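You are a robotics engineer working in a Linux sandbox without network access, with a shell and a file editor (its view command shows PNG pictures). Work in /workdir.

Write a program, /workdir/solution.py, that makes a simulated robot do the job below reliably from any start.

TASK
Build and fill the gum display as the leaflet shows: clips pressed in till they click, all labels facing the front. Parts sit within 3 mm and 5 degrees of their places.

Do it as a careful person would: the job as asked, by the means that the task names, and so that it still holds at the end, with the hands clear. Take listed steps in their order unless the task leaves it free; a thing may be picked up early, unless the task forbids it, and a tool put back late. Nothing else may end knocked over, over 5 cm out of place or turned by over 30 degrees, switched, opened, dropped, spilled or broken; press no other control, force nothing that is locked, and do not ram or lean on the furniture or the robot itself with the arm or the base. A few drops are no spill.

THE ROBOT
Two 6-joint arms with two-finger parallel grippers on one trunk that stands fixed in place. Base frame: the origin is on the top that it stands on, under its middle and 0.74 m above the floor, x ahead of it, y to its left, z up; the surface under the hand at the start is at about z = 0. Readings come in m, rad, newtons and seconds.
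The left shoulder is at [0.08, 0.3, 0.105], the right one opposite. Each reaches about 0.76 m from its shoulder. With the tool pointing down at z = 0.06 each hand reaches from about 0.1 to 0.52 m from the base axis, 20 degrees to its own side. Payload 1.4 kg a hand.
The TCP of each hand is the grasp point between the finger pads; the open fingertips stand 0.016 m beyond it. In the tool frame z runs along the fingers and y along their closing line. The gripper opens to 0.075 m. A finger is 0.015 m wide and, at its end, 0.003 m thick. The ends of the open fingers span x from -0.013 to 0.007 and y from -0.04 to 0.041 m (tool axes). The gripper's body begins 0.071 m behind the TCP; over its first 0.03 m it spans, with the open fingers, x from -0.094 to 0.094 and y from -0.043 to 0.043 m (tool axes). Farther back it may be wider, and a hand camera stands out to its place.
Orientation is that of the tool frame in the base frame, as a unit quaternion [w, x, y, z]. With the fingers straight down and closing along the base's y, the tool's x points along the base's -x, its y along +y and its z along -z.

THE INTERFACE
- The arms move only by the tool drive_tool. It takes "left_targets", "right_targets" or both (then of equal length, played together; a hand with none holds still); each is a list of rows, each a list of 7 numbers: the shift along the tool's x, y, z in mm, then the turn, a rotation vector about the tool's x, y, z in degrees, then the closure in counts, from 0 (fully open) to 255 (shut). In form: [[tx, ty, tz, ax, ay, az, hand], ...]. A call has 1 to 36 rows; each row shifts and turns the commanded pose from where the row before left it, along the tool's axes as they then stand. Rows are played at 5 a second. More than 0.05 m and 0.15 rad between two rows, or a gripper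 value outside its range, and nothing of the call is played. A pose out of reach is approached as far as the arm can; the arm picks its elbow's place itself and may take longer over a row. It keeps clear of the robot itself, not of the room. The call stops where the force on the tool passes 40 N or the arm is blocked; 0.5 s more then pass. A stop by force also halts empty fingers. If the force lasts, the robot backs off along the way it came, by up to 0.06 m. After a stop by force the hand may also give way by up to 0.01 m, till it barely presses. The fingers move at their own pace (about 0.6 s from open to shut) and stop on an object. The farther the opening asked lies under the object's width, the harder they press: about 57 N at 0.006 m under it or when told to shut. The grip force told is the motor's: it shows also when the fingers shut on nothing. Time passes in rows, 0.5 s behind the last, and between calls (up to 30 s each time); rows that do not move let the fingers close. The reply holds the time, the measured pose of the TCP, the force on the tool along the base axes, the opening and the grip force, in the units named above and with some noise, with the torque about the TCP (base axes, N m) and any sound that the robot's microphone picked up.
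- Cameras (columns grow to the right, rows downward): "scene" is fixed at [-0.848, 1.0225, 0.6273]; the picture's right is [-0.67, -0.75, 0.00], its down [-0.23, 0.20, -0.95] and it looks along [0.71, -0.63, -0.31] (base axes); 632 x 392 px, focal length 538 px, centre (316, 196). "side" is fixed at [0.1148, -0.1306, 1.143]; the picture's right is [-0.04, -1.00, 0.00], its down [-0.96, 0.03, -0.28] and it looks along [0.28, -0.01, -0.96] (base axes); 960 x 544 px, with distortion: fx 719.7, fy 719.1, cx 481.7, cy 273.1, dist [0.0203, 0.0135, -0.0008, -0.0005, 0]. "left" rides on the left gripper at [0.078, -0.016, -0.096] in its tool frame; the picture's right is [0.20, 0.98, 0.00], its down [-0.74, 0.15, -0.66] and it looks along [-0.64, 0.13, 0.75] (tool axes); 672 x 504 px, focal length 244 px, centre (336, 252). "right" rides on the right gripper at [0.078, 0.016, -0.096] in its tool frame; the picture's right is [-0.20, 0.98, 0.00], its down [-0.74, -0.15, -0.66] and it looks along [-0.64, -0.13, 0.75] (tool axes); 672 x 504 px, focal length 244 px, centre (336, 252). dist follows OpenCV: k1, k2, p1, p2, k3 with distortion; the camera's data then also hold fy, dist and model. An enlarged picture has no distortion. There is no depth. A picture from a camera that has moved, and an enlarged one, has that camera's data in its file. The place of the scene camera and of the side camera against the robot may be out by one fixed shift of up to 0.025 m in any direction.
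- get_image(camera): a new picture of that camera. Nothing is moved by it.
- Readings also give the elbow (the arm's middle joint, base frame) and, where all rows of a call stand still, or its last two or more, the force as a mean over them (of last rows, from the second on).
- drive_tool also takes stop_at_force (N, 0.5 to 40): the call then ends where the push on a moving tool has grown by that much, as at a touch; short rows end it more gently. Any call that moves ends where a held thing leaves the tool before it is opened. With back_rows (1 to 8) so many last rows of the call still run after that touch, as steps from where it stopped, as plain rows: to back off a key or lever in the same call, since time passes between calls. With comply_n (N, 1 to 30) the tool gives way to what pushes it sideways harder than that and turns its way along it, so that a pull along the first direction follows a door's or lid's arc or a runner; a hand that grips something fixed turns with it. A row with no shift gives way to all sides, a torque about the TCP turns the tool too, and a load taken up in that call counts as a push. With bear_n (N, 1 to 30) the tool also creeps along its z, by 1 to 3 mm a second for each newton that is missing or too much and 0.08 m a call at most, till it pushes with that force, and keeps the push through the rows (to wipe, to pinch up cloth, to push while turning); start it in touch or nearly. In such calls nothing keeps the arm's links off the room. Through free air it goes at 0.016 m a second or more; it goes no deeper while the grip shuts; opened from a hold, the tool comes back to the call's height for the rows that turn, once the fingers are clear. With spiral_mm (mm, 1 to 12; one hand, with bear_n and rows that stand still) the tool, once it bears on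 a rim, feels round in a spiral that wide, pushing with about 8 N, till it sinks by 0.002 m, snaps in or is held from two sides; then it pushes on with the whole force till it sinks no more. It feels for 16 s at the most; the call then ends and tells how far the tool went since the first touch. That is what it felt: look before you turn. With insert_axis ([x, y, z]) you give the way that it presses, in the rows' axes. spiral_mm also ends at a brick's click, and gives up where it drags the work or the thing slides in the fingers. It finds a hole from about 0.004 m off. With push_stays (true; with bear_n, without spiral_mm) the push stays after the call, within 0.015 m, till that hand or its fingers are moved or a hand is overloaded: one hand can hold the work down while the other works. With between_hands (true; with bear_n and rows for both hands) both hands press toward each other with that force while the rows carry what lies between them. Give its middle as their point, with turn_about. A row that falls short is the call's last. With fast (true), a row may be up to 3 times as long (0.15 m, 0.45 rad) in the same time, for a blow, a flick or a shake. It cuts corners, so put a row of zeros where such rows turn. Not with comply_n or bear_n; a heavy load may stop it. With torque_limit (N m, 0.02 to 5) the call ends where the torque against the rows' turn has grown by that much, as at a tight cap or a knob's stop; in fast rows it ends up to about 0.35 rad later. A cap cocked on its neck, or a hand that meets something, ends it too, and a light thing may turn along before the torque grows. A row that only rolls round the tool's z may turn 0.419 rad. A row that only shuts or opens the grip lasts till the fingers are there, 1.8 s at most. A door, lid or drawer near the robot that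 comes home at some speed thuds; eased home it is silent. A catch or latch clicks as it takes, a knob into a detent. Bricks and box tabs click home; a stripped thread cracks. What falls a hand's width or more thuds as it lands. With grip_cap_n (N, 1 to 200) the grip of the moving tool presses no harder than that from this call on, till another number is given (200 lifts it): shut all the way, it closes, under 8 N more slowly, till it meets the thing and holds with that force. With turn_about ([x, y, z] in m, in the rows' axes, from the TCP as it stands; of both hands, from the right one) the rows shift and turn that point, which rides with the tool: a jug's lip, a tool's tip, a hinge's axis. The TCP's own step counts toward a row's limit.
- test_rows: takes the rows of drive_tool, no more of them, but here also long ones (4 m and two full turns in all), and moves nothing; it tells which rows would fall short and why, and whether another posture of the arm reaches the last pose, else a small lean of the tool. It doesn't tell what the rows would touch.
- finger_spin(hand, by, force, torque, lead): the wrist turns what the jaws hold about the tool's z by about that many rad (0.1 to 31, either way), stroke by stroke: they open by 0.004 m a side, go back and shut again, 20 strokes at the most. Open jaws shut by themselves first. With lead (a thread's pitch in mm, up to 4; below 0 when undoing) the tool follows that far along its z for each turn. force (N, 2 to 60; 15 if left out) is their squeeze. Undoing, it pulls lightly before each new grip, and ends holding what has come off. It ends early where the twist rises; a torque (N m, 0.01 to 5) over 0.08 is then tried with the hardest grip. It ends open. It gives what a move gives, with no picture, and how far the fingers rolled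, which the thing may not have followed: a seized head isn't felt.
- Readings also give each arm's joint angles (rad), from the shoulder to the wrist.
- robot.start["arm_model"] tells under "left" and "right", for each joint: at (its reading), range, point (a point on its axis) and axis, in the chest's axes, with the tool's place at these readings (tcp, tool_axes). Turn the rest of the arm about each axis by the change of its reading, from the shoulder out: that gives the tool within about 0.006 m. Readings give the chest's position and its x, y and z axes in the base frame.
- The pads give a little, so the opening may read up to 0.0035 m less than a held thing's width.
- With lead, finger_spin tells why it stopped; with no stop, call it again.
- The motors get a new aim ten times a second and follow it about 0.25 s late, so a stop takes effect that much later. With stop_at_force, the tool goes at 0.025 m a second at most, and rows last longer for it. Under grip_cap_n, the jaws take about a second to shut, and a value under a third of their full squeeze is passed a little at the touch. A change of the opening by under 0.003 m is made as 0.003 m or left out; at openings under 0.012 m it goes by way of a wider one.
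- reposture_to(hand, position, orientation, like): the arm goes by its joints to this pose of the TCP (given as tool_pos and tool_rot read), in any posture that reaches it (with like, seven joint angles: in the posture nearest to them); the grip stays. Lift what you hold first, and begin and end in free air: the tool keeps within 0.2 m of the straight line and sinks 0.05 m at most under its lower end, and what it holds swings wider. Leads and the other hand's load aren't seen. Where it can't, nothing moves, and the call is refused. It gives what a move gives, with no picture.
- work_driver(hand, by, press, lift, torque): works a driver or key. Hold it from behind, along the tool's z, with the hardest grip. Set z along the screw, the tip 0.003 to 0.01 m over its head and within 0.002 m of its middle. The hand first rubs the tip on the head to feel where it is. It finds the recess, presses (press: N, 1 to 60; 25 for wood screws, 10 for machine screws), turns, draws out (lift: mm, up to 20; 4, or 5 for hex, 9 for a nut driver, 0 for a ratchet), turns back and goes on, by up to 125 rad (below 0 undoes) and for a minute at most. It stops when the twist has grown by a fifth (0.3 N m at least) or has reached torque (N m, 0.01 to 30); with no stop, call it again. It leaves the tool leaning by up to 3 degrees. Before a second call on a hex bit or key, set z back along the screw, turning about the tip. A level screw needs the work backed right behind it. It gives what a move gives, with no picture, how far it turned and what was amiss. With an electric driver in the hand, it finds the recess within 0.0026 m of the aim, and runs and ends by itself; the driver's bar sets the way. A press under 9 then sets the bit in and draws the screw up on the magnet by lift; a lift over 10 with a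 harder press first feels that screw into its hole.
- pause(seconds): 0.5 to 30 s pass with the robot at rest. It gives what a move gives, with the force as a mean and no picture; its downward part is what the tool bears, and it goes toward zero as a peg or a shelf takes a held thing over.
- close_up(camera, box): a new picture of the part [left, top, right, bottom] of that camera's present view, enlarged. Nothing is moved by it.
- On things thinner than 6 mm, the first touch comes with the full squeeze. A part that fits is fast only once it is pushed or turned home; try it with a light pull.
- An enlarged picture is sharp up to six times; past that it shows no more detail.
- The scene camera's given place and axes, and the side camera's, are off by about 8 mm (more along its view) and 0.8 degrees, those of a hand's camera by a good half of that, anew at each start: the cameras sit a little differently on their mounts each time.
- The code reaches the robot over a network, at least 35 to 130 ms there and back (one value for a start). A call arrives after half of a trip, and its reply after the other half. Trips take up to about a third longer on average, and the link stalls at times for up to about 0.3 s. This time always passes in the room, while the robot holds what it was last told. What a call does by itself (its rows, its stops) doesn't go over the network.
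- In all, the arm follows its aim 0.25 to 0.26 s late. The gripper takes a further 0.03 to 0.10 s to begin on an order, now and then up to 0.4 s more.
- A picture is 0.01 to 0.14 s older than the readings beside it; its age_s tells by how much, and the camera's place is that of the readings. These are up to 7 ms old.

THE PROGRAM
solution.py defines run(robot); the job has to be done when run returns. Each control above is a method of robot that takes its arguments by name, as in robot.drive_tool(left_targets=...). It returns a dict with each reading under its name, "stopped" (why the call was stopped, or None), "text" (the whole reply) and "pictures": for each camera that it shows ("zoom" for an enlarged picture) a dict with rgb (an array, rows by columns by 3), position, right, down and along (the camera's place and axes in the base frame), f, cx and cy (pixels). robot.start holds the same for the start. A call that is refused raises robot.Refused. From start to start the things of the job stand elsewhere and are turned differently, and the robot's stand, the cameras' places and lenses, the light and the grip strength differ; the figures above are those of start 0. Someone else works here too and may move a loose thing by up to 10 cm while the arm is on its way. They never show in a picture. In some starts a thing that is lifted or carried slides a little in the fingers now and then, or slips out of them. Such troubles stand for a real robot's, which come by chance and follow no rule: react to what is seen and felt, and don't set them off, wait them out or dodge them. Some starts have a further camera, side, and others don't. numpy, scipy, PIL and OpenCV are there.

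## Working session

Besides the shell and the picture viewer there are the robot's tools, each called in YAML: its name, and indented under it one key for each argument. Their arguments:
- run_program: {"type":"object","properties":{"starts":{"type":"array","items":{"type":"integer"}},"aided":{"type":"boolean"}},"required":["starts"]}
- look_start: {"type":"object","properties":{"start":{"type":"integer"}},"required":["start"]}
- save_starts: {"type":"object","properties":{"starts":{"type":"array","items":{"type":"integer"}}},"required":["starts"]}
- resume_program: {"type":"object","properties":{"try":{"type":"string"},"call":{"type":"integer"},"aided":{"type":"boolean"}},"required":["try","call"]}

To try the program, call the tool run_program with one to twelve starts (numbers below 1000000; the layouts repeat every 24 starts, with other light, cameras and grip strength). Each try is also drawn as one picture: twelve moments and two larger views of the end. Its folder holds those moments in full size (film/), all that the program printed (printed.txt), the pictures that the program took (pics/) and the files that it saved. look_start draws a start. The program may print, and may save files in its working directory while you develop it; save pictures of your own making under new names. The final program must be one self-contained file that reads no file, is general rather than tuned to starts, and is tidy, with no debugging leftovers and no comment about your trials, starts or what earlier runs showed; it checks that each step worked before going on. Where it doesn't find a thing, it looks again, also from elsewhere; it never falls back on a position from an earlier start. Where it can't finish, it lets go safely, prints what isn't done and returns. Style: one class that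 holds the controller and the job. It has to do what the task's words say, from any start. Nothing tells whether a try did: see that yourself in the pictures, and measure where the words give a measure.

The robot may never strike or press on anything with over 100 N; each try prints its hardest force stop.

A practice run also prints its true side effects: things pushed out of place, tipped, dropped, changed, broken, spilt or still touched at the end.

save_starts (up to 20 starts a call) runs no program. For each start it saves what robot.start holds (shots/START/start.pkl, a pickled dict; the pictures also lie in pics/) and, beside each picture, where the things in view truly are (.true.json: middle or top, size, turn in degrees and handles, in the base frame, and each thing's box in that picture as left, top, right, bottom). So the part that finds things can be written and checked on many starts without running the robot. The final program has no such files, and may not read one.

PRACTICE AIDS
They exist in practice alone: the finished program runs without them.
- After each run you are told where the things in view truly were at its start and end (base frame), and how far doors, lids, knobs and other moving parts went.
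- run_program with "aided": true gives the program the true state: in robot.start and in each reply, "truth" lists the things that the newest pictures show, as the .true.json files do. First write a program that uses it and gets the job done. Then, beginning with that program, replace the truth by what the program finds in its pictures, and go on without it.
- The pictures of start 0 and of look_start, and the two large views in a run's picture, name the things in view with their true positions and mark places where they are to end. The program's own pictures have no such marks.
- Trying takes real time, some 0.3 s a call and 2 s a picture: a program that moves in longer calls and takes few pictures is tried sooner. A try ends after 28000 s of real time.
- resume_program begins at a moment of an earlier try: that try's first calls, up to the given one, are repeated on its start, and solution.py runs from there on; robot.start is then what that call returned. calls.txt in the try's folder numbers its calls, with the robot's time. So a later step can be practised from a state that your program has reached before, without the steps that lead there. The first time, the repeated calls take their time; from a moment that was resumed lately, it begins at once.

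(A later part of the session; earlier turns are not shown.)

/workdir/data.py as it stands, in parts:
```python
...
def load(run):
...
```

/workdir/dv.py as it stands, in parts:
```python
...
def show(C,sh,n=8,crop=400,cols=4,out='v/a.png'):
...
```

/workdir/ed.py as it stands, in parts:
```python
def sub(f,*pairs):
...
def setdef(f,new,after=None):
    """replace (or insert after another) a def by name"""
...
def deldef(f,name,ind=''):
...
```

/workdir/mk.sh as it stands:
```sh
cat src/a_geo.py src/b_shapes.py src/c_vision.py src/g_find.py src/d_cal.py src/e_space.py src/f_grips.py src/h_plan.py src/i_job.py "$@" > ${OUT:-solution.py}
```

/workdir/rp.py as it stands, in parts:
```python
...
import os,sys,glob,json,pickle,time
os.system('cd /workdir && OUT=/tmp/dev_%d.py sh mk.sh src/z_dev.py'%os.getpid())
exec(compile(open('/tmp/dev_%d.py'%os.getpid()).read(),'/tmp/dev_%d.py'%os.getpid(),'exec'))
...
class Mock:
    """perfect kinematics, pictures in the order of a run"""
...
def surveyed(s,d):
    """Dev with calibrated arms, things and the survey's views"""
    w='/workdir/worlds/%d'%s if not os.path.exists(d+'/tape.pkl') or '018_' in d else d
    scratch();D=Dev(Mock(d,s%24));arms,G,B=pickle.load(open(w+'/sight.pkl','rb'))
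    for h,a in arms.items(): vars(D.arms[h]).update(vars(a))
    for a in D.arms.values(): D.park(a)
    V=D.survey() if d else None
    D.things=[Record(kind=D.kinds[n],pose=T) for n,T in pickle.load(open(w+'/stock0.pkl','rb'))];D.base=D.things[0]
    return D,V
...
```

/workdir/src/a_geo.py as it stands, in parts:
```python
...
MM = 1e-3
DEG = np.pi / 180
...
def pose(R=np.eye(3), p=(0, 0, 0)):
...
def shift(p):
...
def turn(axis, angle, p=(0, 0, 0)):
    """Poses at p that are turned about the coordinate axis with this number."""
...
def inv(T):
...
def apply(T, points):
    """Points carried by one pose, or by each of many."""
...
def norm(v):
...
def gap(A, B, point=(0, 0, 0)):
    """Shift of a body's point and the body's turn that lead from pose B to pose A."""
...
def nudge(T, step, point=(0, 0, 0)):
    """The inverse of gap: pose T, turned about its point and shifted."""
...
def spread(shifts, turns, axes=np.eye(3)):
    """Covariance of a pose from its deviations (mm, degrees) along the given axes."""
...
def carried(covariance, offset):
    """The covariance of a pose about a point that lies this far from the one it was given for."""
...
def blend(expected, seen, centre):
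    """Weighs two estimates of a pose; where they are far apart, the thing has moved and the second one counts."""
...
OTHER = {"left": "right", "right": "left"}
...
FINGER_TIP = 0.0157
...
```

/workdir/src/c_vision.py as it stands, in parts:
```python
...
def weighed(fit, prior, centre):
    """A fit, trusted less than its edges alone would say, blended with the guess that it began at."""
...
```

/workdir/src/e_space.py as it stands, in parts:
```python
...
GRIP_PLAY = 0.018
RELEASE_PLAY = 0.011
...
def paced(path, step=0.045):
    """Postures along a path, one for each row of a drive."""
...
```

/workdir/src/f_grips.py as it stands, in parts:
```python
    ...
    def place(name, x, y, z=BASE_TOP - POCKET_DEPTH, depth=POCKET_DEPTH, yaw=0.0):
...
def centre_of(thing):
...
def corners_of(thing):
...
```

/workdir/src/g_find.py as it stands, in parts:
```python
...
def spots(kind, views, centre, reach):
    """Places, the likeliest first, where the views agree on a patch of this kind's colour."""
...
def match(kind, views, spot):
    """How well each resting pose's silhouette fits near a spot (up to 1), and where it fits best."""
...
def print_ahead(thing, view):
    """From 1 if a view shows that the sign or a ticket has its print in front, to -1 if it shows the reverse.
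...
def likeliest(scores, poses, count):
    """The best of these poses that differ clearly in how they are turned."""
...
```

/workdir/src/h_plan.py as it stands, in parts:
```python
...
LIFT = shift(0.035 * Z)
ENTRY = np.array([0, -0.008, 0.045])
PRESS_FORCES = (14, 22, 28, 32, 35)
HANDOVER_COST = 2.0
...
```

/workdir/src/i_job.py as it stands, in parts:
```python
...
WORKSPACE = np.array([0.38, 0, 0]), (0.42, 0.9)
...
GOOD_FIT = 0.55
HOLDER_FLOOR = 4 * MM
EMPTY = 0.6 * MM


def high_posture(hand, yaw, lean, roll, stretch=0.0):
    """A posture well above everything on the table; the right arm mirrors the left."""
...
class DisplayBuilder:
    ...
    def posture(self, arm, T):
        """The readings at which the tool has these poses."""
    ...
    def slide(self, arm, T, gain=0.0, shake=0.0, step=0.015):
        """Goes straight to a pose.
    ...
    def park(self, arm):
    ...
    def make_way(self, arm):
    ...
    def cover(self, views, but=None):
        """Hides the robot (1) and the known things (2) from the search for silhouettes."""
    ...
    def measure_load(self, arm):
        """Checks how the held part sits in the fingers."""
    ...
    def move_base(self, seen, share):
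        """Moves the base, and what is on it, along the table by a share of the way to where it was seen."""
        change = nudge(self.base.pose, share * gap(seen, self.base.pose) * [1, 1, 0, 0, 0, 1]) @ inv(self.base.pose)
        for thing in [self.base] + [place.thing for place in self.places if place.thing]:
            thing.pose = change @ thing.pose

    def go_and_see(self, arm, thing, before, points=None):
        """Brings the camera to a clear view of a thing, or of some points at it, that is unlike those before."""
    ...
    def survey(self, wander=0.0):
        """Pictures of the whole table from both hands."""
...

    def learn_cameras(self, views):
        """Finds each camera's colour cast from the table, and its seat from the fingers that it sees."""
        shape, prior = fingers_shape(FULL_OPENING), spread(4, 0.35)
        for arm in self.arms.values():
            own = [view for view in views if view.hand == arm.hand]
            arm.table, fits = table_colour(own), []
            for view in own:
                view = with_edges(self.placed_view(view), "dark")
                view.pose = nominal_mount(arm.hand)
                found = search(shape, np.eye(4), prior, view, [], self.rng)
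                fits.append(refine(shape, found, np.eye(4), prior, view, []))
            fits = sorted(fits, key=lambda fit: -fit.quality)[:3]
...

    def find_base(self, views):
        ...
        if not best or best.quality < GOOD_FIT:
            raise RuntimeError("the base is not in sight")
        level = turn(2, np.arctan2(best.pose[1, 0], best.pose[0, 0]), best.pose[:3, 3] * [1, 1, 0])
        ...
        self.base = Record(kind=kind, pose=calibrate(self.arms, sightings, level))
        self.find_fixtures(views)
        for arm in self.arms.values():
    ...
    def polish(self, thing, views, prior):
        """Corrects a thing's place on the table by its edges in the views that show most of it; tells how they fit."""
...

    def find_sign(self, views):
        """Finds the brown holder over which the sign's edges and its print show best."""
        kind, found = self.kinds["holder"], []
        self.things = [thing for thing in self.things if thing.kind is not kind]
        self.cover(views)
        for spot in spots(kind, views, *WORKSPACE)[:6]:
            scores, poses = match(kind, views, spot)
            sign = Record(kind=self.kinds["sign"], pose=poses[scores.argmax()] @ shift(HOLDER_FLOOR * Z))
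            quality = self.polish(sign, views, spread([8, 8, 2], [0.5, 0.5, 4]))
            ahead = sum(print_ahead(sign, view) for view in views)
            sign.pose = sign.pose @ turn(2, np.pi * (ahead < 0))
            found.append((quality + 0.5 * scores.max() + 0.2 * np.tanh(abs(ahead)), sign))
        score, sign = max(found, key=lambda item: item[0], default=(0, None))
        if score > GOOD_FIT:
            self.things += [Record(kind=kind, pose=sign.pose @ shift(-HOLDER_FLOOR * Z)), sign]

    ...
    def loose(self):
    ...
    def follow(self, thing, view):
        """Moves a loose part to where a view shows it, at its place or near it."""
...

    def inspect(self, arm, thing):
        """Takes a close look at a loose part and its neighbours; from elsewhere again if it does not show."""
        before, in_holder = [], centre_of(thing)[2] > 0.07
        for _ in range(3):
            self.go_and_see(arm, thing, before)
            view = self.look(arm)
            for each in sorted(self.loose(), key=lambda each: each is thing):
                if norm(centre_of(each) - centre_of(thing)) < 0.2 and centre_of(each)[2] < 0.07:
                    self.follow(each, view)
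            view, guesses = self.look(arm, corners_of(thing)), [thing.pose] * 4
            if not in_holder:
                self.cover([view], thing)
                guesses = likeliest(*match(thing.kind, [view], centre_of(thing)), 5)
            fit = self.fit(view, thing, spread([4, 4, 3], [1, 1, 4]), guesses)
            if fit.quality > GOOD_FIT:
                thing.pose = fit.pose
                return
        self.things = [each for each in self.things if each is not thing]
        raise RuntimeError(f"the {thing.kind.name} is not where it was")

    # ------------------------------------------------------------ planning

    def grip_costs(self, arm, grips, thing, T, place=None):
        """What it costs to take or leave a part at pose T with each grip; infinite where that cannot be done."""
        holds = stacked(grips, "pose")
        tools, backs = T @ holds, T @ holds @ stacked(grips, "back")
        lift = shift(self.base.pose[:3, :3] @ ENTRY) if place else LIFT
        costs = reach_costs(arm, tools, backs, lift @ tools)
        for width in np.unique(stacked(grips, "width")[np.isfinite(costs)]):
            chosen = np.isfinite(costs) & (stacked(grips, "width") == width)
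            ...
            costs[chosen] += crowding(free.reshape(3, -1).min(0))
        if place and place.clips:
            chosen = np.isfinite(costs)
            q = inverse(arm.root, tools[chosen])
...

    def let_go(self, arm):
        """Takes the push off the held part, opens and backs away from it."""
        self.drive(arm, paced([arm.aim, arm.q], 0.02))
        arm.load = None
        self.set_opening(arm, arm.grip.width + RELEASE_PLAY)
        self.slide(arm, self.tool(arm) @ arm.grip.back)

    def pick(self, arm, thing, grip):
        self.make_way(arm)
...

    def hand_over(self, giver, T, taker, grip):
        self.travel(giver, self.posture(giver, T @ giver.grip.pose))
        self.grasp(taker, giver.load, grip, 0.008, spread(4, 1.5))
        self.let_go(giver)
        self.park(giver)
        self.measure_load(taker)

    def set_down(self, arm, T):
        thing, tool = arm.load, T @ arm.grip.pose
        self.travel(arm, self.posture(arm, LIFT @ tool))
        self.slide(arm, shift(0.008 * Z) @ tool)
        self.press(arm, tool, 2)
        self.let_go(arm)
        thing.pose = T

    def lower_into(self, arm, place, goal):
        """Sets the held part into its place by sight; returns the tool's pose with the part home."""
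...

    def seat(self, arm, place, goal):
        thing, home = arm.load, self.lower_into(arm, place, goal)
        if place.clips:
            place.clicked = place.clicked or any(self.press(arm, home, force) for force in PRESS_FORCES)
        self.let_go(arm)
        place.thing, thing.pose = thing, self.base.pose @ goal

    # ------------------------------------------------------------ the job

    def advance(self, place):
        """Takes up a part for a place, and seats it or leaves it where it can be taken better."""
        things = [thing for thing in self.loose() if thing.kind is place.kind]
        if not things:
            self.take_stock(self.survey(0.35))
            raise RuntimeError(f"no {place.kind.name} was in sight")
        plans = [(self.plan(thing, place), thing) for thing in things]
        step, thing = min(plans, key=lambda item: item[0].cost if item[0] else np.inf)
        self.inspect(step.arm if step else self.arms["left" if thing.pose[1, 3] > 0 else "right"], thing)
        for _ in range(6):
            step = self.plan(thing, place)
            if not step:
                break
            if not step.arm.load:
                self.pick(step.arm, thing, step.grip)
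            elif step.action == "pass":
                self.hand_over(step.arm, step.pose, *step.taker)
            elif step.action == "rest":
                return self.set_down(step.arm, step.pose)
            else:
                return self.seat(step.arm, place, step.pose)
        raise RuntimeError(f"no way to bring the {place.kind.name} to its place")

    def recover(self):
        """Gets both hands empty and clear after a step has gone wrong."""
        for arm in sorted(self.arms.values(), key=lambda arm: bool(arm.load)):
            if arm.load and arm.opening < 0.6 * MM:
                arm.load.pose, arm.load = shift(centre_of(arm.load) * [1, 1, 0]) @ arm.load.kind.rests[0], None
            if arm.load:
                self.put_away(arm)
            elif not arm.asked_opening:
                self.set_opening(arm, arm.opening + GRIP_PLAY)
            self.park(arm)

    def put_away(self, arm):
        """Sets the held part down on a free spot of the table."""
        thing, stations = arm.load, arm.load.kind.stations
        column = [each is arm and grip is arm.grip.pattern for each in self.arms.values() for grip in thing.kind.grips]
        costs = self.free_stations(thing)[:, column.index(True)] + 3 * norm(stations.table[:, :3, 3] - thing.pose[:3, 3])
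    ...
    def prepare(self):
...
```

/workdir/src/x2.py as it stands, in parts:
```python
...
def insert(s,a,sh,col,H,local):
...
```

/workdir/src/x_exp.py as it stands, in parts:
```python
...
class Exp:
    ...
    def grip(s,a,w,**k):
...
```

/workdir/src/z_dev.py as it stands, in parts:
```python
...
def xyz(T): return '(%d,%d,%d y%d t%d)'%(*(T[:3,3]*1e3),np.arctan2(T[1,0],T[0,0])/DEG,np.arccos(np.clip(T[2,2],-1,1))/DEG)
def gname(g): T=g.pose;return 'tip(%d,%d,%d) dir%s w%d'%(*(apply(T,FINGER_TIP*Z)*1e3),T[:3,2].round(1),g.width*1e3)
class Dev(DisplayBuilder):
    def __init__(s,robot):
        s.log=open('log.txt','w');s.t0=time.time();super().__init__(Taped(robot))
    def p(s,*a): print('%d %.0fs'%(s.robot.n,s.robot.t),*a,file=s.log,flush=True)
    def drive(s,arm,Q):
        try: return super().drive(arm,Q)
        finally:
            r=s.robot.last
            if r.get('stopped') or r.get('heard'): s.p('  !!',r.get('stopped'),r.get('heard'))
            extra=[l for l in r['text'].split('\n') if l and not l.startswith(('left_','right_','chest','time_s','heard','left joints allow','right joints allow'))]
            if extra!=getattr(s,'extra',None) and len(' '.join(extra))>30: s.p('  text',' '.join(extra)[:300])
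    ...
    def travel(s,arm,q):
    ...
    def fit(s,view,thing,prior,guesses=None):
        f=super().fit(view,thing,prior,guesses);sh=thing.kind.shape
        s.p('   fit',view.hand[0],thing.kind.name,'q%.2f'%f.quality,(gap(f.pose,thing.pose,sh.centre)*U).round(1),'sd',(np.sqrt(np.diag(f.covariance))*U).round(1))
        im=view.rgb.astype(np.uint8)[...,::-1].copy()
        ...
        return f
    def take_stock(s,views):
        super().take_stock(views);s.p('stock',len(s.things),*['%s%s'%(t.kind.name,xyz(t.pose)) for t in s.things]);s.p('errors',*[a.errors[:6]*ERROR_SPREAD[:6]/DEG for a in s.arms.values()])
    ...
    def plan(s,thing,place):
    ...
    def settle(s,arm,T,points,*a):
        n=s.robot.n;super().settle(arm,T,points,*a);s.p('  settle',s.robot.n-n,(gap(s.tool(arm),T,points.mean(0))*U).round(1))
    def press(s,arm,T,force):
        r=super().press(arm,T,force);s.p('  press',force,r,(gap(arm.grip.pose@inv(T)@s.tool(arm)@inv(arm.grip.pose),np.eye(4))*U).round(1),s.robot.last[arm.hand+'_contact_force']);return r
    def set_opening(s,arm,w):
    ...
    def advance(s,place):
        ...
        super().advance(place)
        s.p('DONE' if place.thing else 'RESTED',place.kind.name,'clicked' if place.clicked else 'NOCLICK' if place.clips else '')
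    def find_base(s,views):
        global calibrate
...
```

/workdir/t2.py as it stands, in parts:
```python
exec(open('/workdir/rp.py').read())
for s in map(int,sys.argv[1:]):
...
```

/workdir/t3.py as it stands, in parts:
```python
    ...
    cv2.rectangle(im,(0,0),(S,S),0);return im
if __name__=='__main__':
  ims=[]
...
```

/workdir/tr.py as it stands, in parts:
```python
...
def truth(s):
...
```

```bash
cd /workdir && cat > /tmp/e3.py <<'E'
import sys;sys.path.insert(0,'/workdir')
from ed import *
J='i_job'
setdef(J,'''
    def find_sign(self, views):
        """Finds the brown holder over which the sign's edges fit best, and which way the sign faces."""
        kind = self.kinds["holder"]
        self.cover(views)
        matches = [match(kind, views, spot) for spot in spots(kind, views, *WORKSPACE)[:6]]
        signs = [Record(kind=self.kinds["sign"], pose=poses[scores.argmax()] @ IN_HOLDER) for scores, poses in matches]
        qualities = [self.polish(sign, views, spread([8, 8, 2], [0.5, 0.5, 4])) for sign in signs]
        if max(qualities, default=0) > GOOD_FIT:
            sign = signs[np.argmax(qualities)]
            if sum(print_ahead(sign, view) for view in views) < 0:
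                sign.pose = sign.pose @ turn(2, np.pi)
            self.things = [thing for thing in self.things if thing.kind is not kind]
            self.things += [Record(kind=kind, pose=sign.pose @ inv(IN_HOLDER)), sign]
''')
sub(J,'HOLDER_FLOOR = 4 * MM\n','IN_HOLDER = shift(0.004 * Z)\n')
setdef(J,'''
    def over_base(self, thing):
        return (abs(apply(inv(self.base.pose), centre_of(thing))) < self.base.kind.shape.corners.max(0))[:2].all()
''',after='loose')
setdef(J,'''
    def on_table(self, thing):
        return centre_of(thing)[2] < 0.07 and not self.over_base(thing)
''',after='over_base')
setdef(J,'''
    def nearer_arm(self, thing):
        return self.arms["left" if centre_of(thing)[1] > 0 else "right"]
''',after='on_table')
setdef(J,'''
    def misfit(self, thing, place):
        """How far a part is from a place, as a share of what the task allows."""
        off = gap(thing.pose, self.base.pose @ place.pose @ place.kind.twins)
        return np.maximum(norm(off[:, :3]) / (3 * MM), norm(off[:, 3:]) / (5 * DEG)).min()
''',after='nearer_arm')
setdef(J,'''
    def inspect(self, arm, thing):
        """Takes a close look at a loose part and its neighbours; from elsewhere again if it does not show."""
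        before, prior = [], spread([4, 4, 2], [1, 1, 4])
        self.make_way(arm)
        for _ in range(3):
            self.go_and_see(arm, thing, before)
            view = self.look(arm)
            for each in sorted(self.loose(), key=lambda each: each is thing):
                if norm(centre_of(each) - centre_of(thing)) < 0.2 and self.on_table(each):
                    self.follow(each, view)
            view, guesses = self.look(arm, corners_of(thing)), [thing.pose] * 4
            if self.on_table(thing):
                self.cover([view], thing)
                guesses = likeliest(*match(thing.kind, [view], centre_of(thing)), 5)
            fit = self.fit(view, thing, prior, guesses)
            if fit.quality > GOOD_FIT and thing.kind.name.endswith(("sign", "ticket")):
                self.cover([view], thing)
                ahead = print_ahead(Record(kind=thing.kind, pose=fit.pose), view)
                if ahead < -0.1:
                    fit = self.fit(view, thing, prior, [fit.pose @ turn(2, np.pi)] * 3)
                elif ahead < 0.1 and self.on_table(thing):
                    continue
            if fit.quality > GOOD_FIT:
                thing.pose = weighed(fit, spread([20, 20, 1.2], [1, 1, 20]), thing.kind.shape.centre).pose
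                return
        self.things = [each for each in self.things if each is not thing]
        raise RuntimeError(f"the {thing.kind.name} is not where it was")
''')
setdef(J,'''
    def check(self, arm, place):
        """Looks whether a part sits in its place; if it does not, it counts as loose again."""
        thing = place.thing
        expected = Record(pose=inv(self.base.pose) @ thing.pose, covariance=spread([1.5, 1.5, 0.7], [1, 1, 2.5]))
        found = self.measure(arm, thing, spread(2.5, [1, 1, 2.5]))
        if found:
            found = blend(expected, self.against_base(arm, thing, found), thing.kind.shape.centre)
            thing.pose = self.base.pose @ found.pose
        if not found or self.misfit(thing, place) > 0.7:
            place.thing = None
''',after='inspect')
setdef(J,'''
    def check_base(self):
        """Looks whether the base has been moved, and follows it."""
        arm, before = self.nearer_arm(self.base), []
        self.make_way(arm)
        for _ in range(3):
            self.go_and_see(arm, self.base, before)
            view = self.look(arm)
            for steps in (np.zeros((3, 6)), self.rng.normal(0, [0.05, 0.05, 0, 0, 0, 0.2], (60, 6))):
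                fit = self.fit(view, self.base, spread([12, 12, 2], [0.5, 0.5, 4]), nudge(self.base.pose, steps))
                if fit.quality > GOOD_FIT + 0.15:
                    return self.move_base(fit.pose, 1)
        raise RuntimeError("the base is not in sight")
''',after='check')
sub(J,'''        if place and place.clips:
            chosen''','''        if place:
            costs += 25 * max(norm((T - arm.root)[:2, 3]) - 0.42, 0)
        if place and place.clips:
            chosen''')
setdef(J,'''
    def grasp(self, arm, thing, grip, standoff=0.0):
        """Comes up to a part, looks at it once more and closes the fingers on it."""
        arm.asked_opening = grip.width + GRIP_PLAY
        self.travel(arm, self.posture(arm, thing.pose @ grip.pose @ grip.back @ shift(-standoff * Z)))
        found = self.measure(arm, thing, spread([1.8, 1.8, 1.2], [0.7, 0.7, 1]))
        if not found:
            raise RuntimeError(f"the {thing.kind.name} is not where it should be")
        T = found.pose @ grip.pose
        self.slide(arm, T @ grip.back @ shift(0.013 * Z))
        self.settle(arm, T, np.array([FINGER_TIP * Z]), 1.2 * MM, (1, 0.6, 0.6, 0.6))
        miss = gap(inv(T) @ self.tool(arm), np.eye(4)) * [1, 0, 1, 0, 1, 0]
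        self.set_opening(arm, 0)
        arm.grip = Record(**{**vars(grip), "pose": grip.pose @ nudge(np.eye(4), miss), "pattern": grip})
        if not max(grip.width - 4 * MM, EMPTY) < arm.opening < grip.width + 2.5 * MM:
            grip.cost += 0.5
            self.let_go(arm)
            raise RuntimeError(f"the fingers did not get the {thing.kind.name}")
        arm.load = thing
''')
setdef(J,'''
    def let_go(self, arm):
        """Takes the push off the held part, opens and backs away from it."""
        arm.load, arm.trim = None, np.zeros(6)
        self.drive(arm, paced([arm.aim, arm.q], 0.02))
        self.set_opening(arm, max(arm.opening, arm.grip.width) + RELEASE_PLAY)
        self.slide(arm, self.tool(arm) @ arm.grip.back)
''')
setdef(J,'''
    def lift(self, arm):
        self.slide(arm, LIFT @ self.tool(arm), step=0.01)
        self.measure_load(arm)
''',after='let_go')
deldef(J,'pick','    ')
setdef(J,'''
    def hand_over(self, giver, T, taker, grip):
        thing = giver.load
        self.travel(giver, self.posture(giver, T @ giver.grip.pose))
        self.measure_load(giver)
        found = self.attempt(self.go_and_see, taker, thing, []) and self.measure(taker, thing, spread(3, 1.5))
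        if found:
            thing.pose, giver.grip.pose = found.pose, inv(found.pose) @ self.tool(giver)
        self.grasp(taker, thing, grip, 0.008)
        self.let_go(giver)
        self.park(giver)
        self.measure_load(taker)
''')
setdef(J,'''
    def set_down(self, arm, T):
        thing, tool = arm.load, T @ arm.grip.pose
        self.travel(arm, self.posture(arm, LIFT @ tool))
        self.slide(arm, shift(0.008 * Z) @ tool)
        self.slide(arm, shift(-0.001 * Z) @ tool, 1.0)
        self.let_go(arm)
        thing.pose = T
''')
deldef(J,'lower_into','    ')
setdef(J,'''
    def gauge(self, arm, helper, goal):
        """How the held part stands to its goal on the base, by its own hand's camera and by the helper's.

        It tells the tool's pose with the part home, how far the corners of the part's sole are off, and how surely.
        """
        thing, sole, centre = arm.load, arm.load.kind.sole, arm.load.kind.shape.centre
        found = self.against_base(arm, thing, self.measure_load(arm))
        second = helper and self.measure(helper, thing, spread(3, 1.5))
        if second:
            found = blend(found, self.against_base(helper, thing, second), centre)
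        doubts = [carried(found.covariance, goal[:3, :3] @ (corner - centre))[:2, :2].trace() for corner in sole]
        in_hand = inv(self.tool(arm)) @ self.base.pose @ found.pose
        return Record(home=self.base.pose @ goal @ inv(in_hand), sole=apply(in_hand, sole),
                      off=apply(found.pose, sole) - apply(goal, sole), doubt=max(doubts) ** 0.5)
''',after='set_down')
setdef(J,'''
    def lower(self, arm, place, state):
        """Brings the held part just over its place, and then down till it has entered or touches."""
        tolerance = np.array([0.7, 0.7, 2]) * MM
        self.settle(arm, shift((place.depth + 0.003) * Z) @ state.home, state.sole, tolerance, [0.6] * 5, 0.8)
        entered = shift(max(place.depth - 0.006, 0) * Z) @ state.home
        self.slide(arm, entered, step=0.004)
        if place.depth:
            self.press(arm, entered, 3)
''',after='gauge')
setdef(J,'''
    def press_home(self, arm, place, state):
        """Brings a part that has entered to the bottom, and a clip on till it clicks."""
        self.slide(arm, state.home, step=0.005)
        for force in PRESS_FORCES if place.clips else (4,):
            off = (apply(self.tool(arm), state.sole) - apply(state.home, state.sole)).mean(0)
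            if self.clicked or norm(off[:2]) > 0.008:
                break
            self.press(arm, shift(min(off[2], 0) * Z) @ state.home, force)
''',after='lower')
setdef(J,'''
    def seat(self, arm, place, goal):
        """Sets the held part into its place; the other hand's camera helps where its own sees too little."""
        thing, other, helper, before = arm.load, self.arms[OTHER[arm.hand]], None, []
        if self.misfit(thing, place) > NEARLY:
            self.travel(arm, self.posture(arm, self.base.pose @ shift(ENTRY) @ goal @ arm.grip.pose))
        self.clicked, state = False, self.gauge(arm, helper, goal)
        for count in range(9):
            if count % 3 == 2 or not before and (count or state.doubt > DOUBT):
                mouth = apply(self.base.pose @ goal, thing.kind.sole) + place.depth * Z
                helper = other if self.attempt(self.go_and_see, other, thing, before, mouth) else None
            self.slide(arm, shift((place.depth + 0.009) * Z) @ state.home, shake=0.8)
            self.lower(arm, place, self.gauge(arm, helper, goal))
            state = self.gauge(arm, helper, goal)
            highest = max(place.depth - 1.5 * MM, 1.5 * MM)
            entered = state.off[:, 2].max() < highest and norm(state.off[:, :2]).max() < 1.2 * MM + state.doubt
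            if entered and place.depth:
                self.attempt(self.press_home, arm, place, state)
            if self.clicked or entered and not place.clips:
                self.let_go(arm)
                place.thing, thing.pose = thing, self.base.pose @ goal
                return None if place.clips else self.check(helper or arm, place)
        arm.grip.pattern.cost += 1
        raise RuntimeError(f"the {thing.kind.name} does not go into its place")
''')
sub(J,'EMPTY = 0.6 * MM\n','EMPTY = 0.6 * MM\nDOUBT = 1.2 * MM\nNEARLY = 4\n')
setdef(J,'''
    def advance(self, place):
        """Takes up a part for a place, and seats it or leaves it where it can be taken better."""
        things = [thing for thing in self.loose() if thing.kind is place.kind]
        if not things:
            self.take_stock(self.survey(0.35))
            raise RuntimeError(f"no {place.kind.name} was in sight")
        plans = [(self.plan(thing, place), thing) for thing in list(filter(self.over_base, things)) or things]
        step, thing = min(plans, key=lambda item: item[0].cost if item[0] else np.inf)
        self.inspect(step.arm if step else self.nearer_arm(thing), thing)
        for _ in range(6):
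            step = self.plan(thing, place)
            if not step:
                break
            if not step.arm.load:
                self.make_way(step.arm)
                self.grasp(step.arm, thing, step.grip)
                if step.action != "seat" or self.misfit(thing, place) > NEARLY:
                    self.lift(step.arm)
            elif step.action == "pass":
                self.hand_over(step.arm, step.pose, *step.taker)
            elif step.action == "rest":
                return self.set_down(step.arm, step.pose)
            else:
                return self.seat(step.arm, place, step.pose)
        raise RuntimeError(f"no way to bring the {place.kind.name} to its place")
''')
setdef(J,'''
    def recover(self):
        """Gets both hands empty and clear after a step has gone wrong."""
        for arm in sorted(self.arms.values(), key=lambda arm: bool(arm.load)):
            if arm.load and arm.opening < EMPTY:
                arm.load.pose, arm.load = shift(centre_of(arm.load) * [1, 1, 0]) @ arm.load.kind.rests[0], None
            if arm.load:
                self.put_away(arm)
            elif not arm.asked_opening:
                self.attempt(self.let_go, arm)
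            self.park(arm)
        self.check_base()
''')
sub(J,'''        thing, stations = arm.load, arm.load.kind.stations
''','''        self.attempt(self.lift, arm)
        thing, stations = arm.load, arm.load.kind.stations
''')
sub('h_plan','(14, 22, 28, 32, 35)','(14, 20, 25, 29, 32, 33)')
s=open('/workdir/src/z_dev.py').read()
s=s.replace('''r=super().press(arm,T,force);s.p('  press',force,r,''','''r=super().press(arm,T,force);s.p('  press',force,s.clicked,''')
s=s.replace(''','clicked' if place.clicked else 'NOCLICK' if place.clips else '')''',')')
s=s.replace('''        s.p('   fit',view.hand[0],thing.kind.name,'q%.2f'%f.quality,(gap(f.pose,thing.pose,sh.centre)*U).round(1),'sd',(np.sqrt(np.diag(f.covariance))*U).round(1))''',
'''        s.p('   fit',view.hand[0],thing.kind.name,'q%.2f'%f.quality,F(gap(f.pose,thing.pose,sh.centre)*U),'sd',F(np.sqrt(np.diag(f.covariance))*U))
        pickle.dump((s.robot.n,thing.kind.name,thing.pose,f.pose,f.quality,[(t.kind.name,t.pose) for t in s.things if t is not thing]),s.fits);s.fits.flush()''')
s=s.replace("s.log=open('log.txt','w');","s.log=open('log.txt','w');s.fits=open('fits.pkl','wb');")
s=s.replace("class Dev(","def F(v): return '['+' '.join('%.1f'%x for x in np.ravel(v))+']'\nclass Dev(")
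s=s.replace("(gap(s.tool(arm),T,points.mean(0))*U).round(1)","F(gap(s.tool(arm),T,points.mean(0))*U)").replace("(gap(arm.grip.pose@inv(T)@s.tool(arm)@inv(arm.grip.pose),np.eye(4))*U).round(1)","F(gap(arm.grip.pose@inv(T)@s.tool(arm)@inv(arm.grip.pose),np.eye(4))*U)")
s=s.replace('''        try: return super().drive(arm,Q)
        finally:
            r=s.robot.last
''','''        return super().drive(arm,Q)
    def read(s,r):
        super().read(r)
        if 1:
''')
s+='''    def gauge(s,arm,helper,goal):
        r=super().gauge(arm,helper,goal);s.p('  GAUGE','H' if helper else '-',F(r.off.mean(0)*1e3),'maxxy %.1f maxz %.1f doubt %.1f'%(norm(r.off[:,:2]).max()*1e3,r.off[:,2].max()*1e3,r.doubt*1e3));return r
    def against_base(s,arm,thing,found):
        r=super().against_base(arm,thing,found);s.p('   rel',arm.hand[0],F(np.r_[r.pose[:3,3],Rotation.from_matrix(r.pose[:3,:3]).as_euler('zyx')[::-1]]*U),'sd',F(np.sqrt(np.diag(r.covariance))*U),'MOVED' if found.moved else '');return r
    def check(s,arm,place):
        t=place.thing;super().check(arm,place);s.p('  CHECK',t.kind.name,'%.2f'%s.misfit(t,place),bool(place.thing))
'''
open('/workdir/src/z_dev.py','w').write(s)
E
python /tmp/e3.py && cat > sim.py <<'E'
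# whole job with perfect perception, on saved worlds
exec(open('/workdir/rp.py').read())
class Sim(Dev):
    def look(s,arm,around=None): return None
    def measure(s,arm,thing,prior): return Record(pose=thing.pose,covariance=spread(.1,.02) if thing.kind.name not in('rail','sign') else spread(1,.2),moved=False)
    def inspect(s,arm,thing): s.make_way(arm);s.go_and_see(arm,thing,[])
    def check_base(s): pass
    def read(s,r):
        super().read(r)
        for a in s.arms.values():
            if not a.asked_opening: a.opening=a.w
    def grasp(s,arm,thing,grip,*a): arm.w=grip.width;s.acts+=arm.hand[0].upper();super().grasp(arm,thing,grip,*a)
    def set_down(s,*a): s.acts+='_';super().set_down(*a)
    def press(s,arm,T,force): s.slide(arm,T);s.clicked=force>10
    def attempt(s,f,*a):
        r=super().attempt(f,*a)
        if not r: s.acts+='?'+f.__name__[:4]
        return r
def world(st):
    w='/workdir/worlds/%d'%st;os.makedirs(w+'/sim',exist_ok=True);os.chdir(w+'/sim')
    D=Sim(Mock(None,st%24));arms,G,B=pickle.load(open(w+'/sight.pkl','rb'));D.acts=''
    for h,a in arms.items(): vars(D.arms[h]).update(vars(a))
    for n in ('survey','learn_cameras','find_base','find_fixtures','take_stock'): setattr(D,n,lambda *a:None)
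    D.prepare();D.things=[Record(kind=D.kinds[n],pose=T) for n,T in pickle.load(open(w+'/stock0.pkl','rb'))];D.base=D.things[0]
    for t in truth(st%24):
        if 'pot' in t['name']: x=min(D.things,key=lambda x:norm(centre_of(x)-t['centre']));x.pose=turn(2,t['yaw']*DEG,x.pose[:3,3])
    return D
for st in map(int,sys.argv[1:] if __name__=='__main__' else []):
    t0=time.time();D=world(st);out=[]
    for pl in D.places:
        D.acts=''
        for k in range(4):
            try: D.advance(pl)
            except RuntimeError as e:
                D.acts+='!%s@%s!'%(str(e)[:11].replace(' ','-'),[f.name for f in traceback.extract_tb(e.__traceback__) if f.name not in('travel','posture','slide')][-1]);D.recover()
                if 'no way' in str(e) or 'in sight' in str(e): break
            if pl.thing: break
        if not pl.thing:
            c=[t for t in D.loose() if t.kind is pl.kind]
            if c: D.acts+=xyz(c[0].pose).replace(' ','');pl.thing=c[0];c[0].pose=D.base.pose@pl.pose
        out.append(pl.kind.name.split()[-1][:2]+':'+D.acts)
    print(st,'%.0fs cpu %.0f'%(D.robot.t,time.time()-t0),*out,flush=True)
E
(python sim.py 0 1 2 3 & python sim.py 4 5 7 8; wait)
```

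```text
EXC MemoryError Unable to allocate 10.7 GiB for an array with shape (1437633650,) and data type float64 
  advance:1939 return self.seat(step.arm, place, step.pose) 
  seat:1900 self.slide(arm, shift((place.depth + 0.009) * Z) @ state.home, shake=0.8) 
  slide:1367 poses = nudge(start, np.linspace(0 * way, way, int(norm(way[:3]) / 0.012) + 2)[1:]) 
  linspace:141 y = _nx.arange(
EXC MemoryError Unable to allocate 297. GiB for an array with shape (39845823337,) and data type float64 
  advance:1939 return self.seat(step.arm, place, step.pose) 
  seat:1900 self.slide(arm, shift((place.depth + 0.009) * Z) @ state.home, shake=0.8) 
  slide:1367 poses = nudge(start, np.linspace(0 * way, way, int(norm(way[:3]) / 0.012) + 2)[1:]) 
  linspace:141 y = _nx.arange(
```

```bash
cd /workdir && python - <<'E'
from ed import *
sub('i_job','change = nudge(self.base.pose, share * gap(seen, self.base.pose) * [1, 1, 0, 0, 0, 1]) @ inv(self.base.pose)','change = nudge(np.eye(4), share * gap(seen, self.base.pose) * [1, 1, 0, 0, 0, 1], self.base.pose[:3, 3])')
E
(python sim.py 0 1 2 3 & python sim.py 4 5 7 8; wait)
```

```text
0 657s cpu 28 di:R di:R di:LR di:LR pu:LR pu:LR pu:LR ra:L_R ti:RL ti:LR ti:RL_R po:R po:R po:R po:R po:R po:R si:RL
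4 864s cpu 40 di:LR_L di:LR_L di:LR_L di:LRL pu:LR_L pu:LR_L pu:L_RL ra:LRL ti:RL ti:RL ti:RL po:L po:L po:L po:R_L po:L po:L si:RL
1 692s cpu 30 di:LR di:LR di:LR di:LR pu:LR pu:LR pu:LR ra:R ti:RL ti:RL ti:RL po:R po:R po:R po:L po:R po:R si:RL
5 743s cpu 31 di:LR di:LR di:LR di:LR pu:LR pu:LR pu:LR ra:L_R ti:RL_R ti:RL_R ti:R_LR po:R po:R po:R po:R po:R po:R si:RL
2 741s cpu 32 di:LRL di:LRL di:LRL di:!no-way-to-b@advance!(676,438,7y67t99) pu:LR_L pu:LR_L pu:!no-way-to-b@advance!(651,646,12y-30t90) ra:LRL ti:RL ti:RL ti:RL po:L po:L po:L po:L po:L po:R_L si:RL
7 788s cpu 33 di:LR di:LR di:LR di:LR pu:LR pu:LR pu:R_LR ra:LR ti:R_LR ti:RL_R ti:R_LR po:R po:R po:R po:R po:R_R po:R si:RL
3 671s cpu 28 di:LR di:LR di:LR di:LR pu:LR pu:LR pu:LR ra:L ti:RL ti:LR ti:LR po:R po:R po:R po:R po:R po:R si:RL
8 751s cpu 28 di:LR di:LR di:LR di:LR pu:LR pu:LR pu:LR ra:LR ti:R_LR ti:RL_R ti:RL_R po:R po:R po:R po:R po:R po:R si:RL
```

```bash
cd /workdir && cat > src/x1.py <<'E'
def run(robot):
    s=Dev(robot);s.prepare()
    for k in (7,11,14,17):
        place=s.places[k]
        for _ in range(3):
            if not place.thing and not s.attempt(s.advance, place):
                s.attempt(s.recover)
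    for arm in s.arms.values(): s.attempt(s.park,arm)
    s.p('END')
E
sh mk.sh src/z_dev.py src/x1.py
```

```text
(no output)
```

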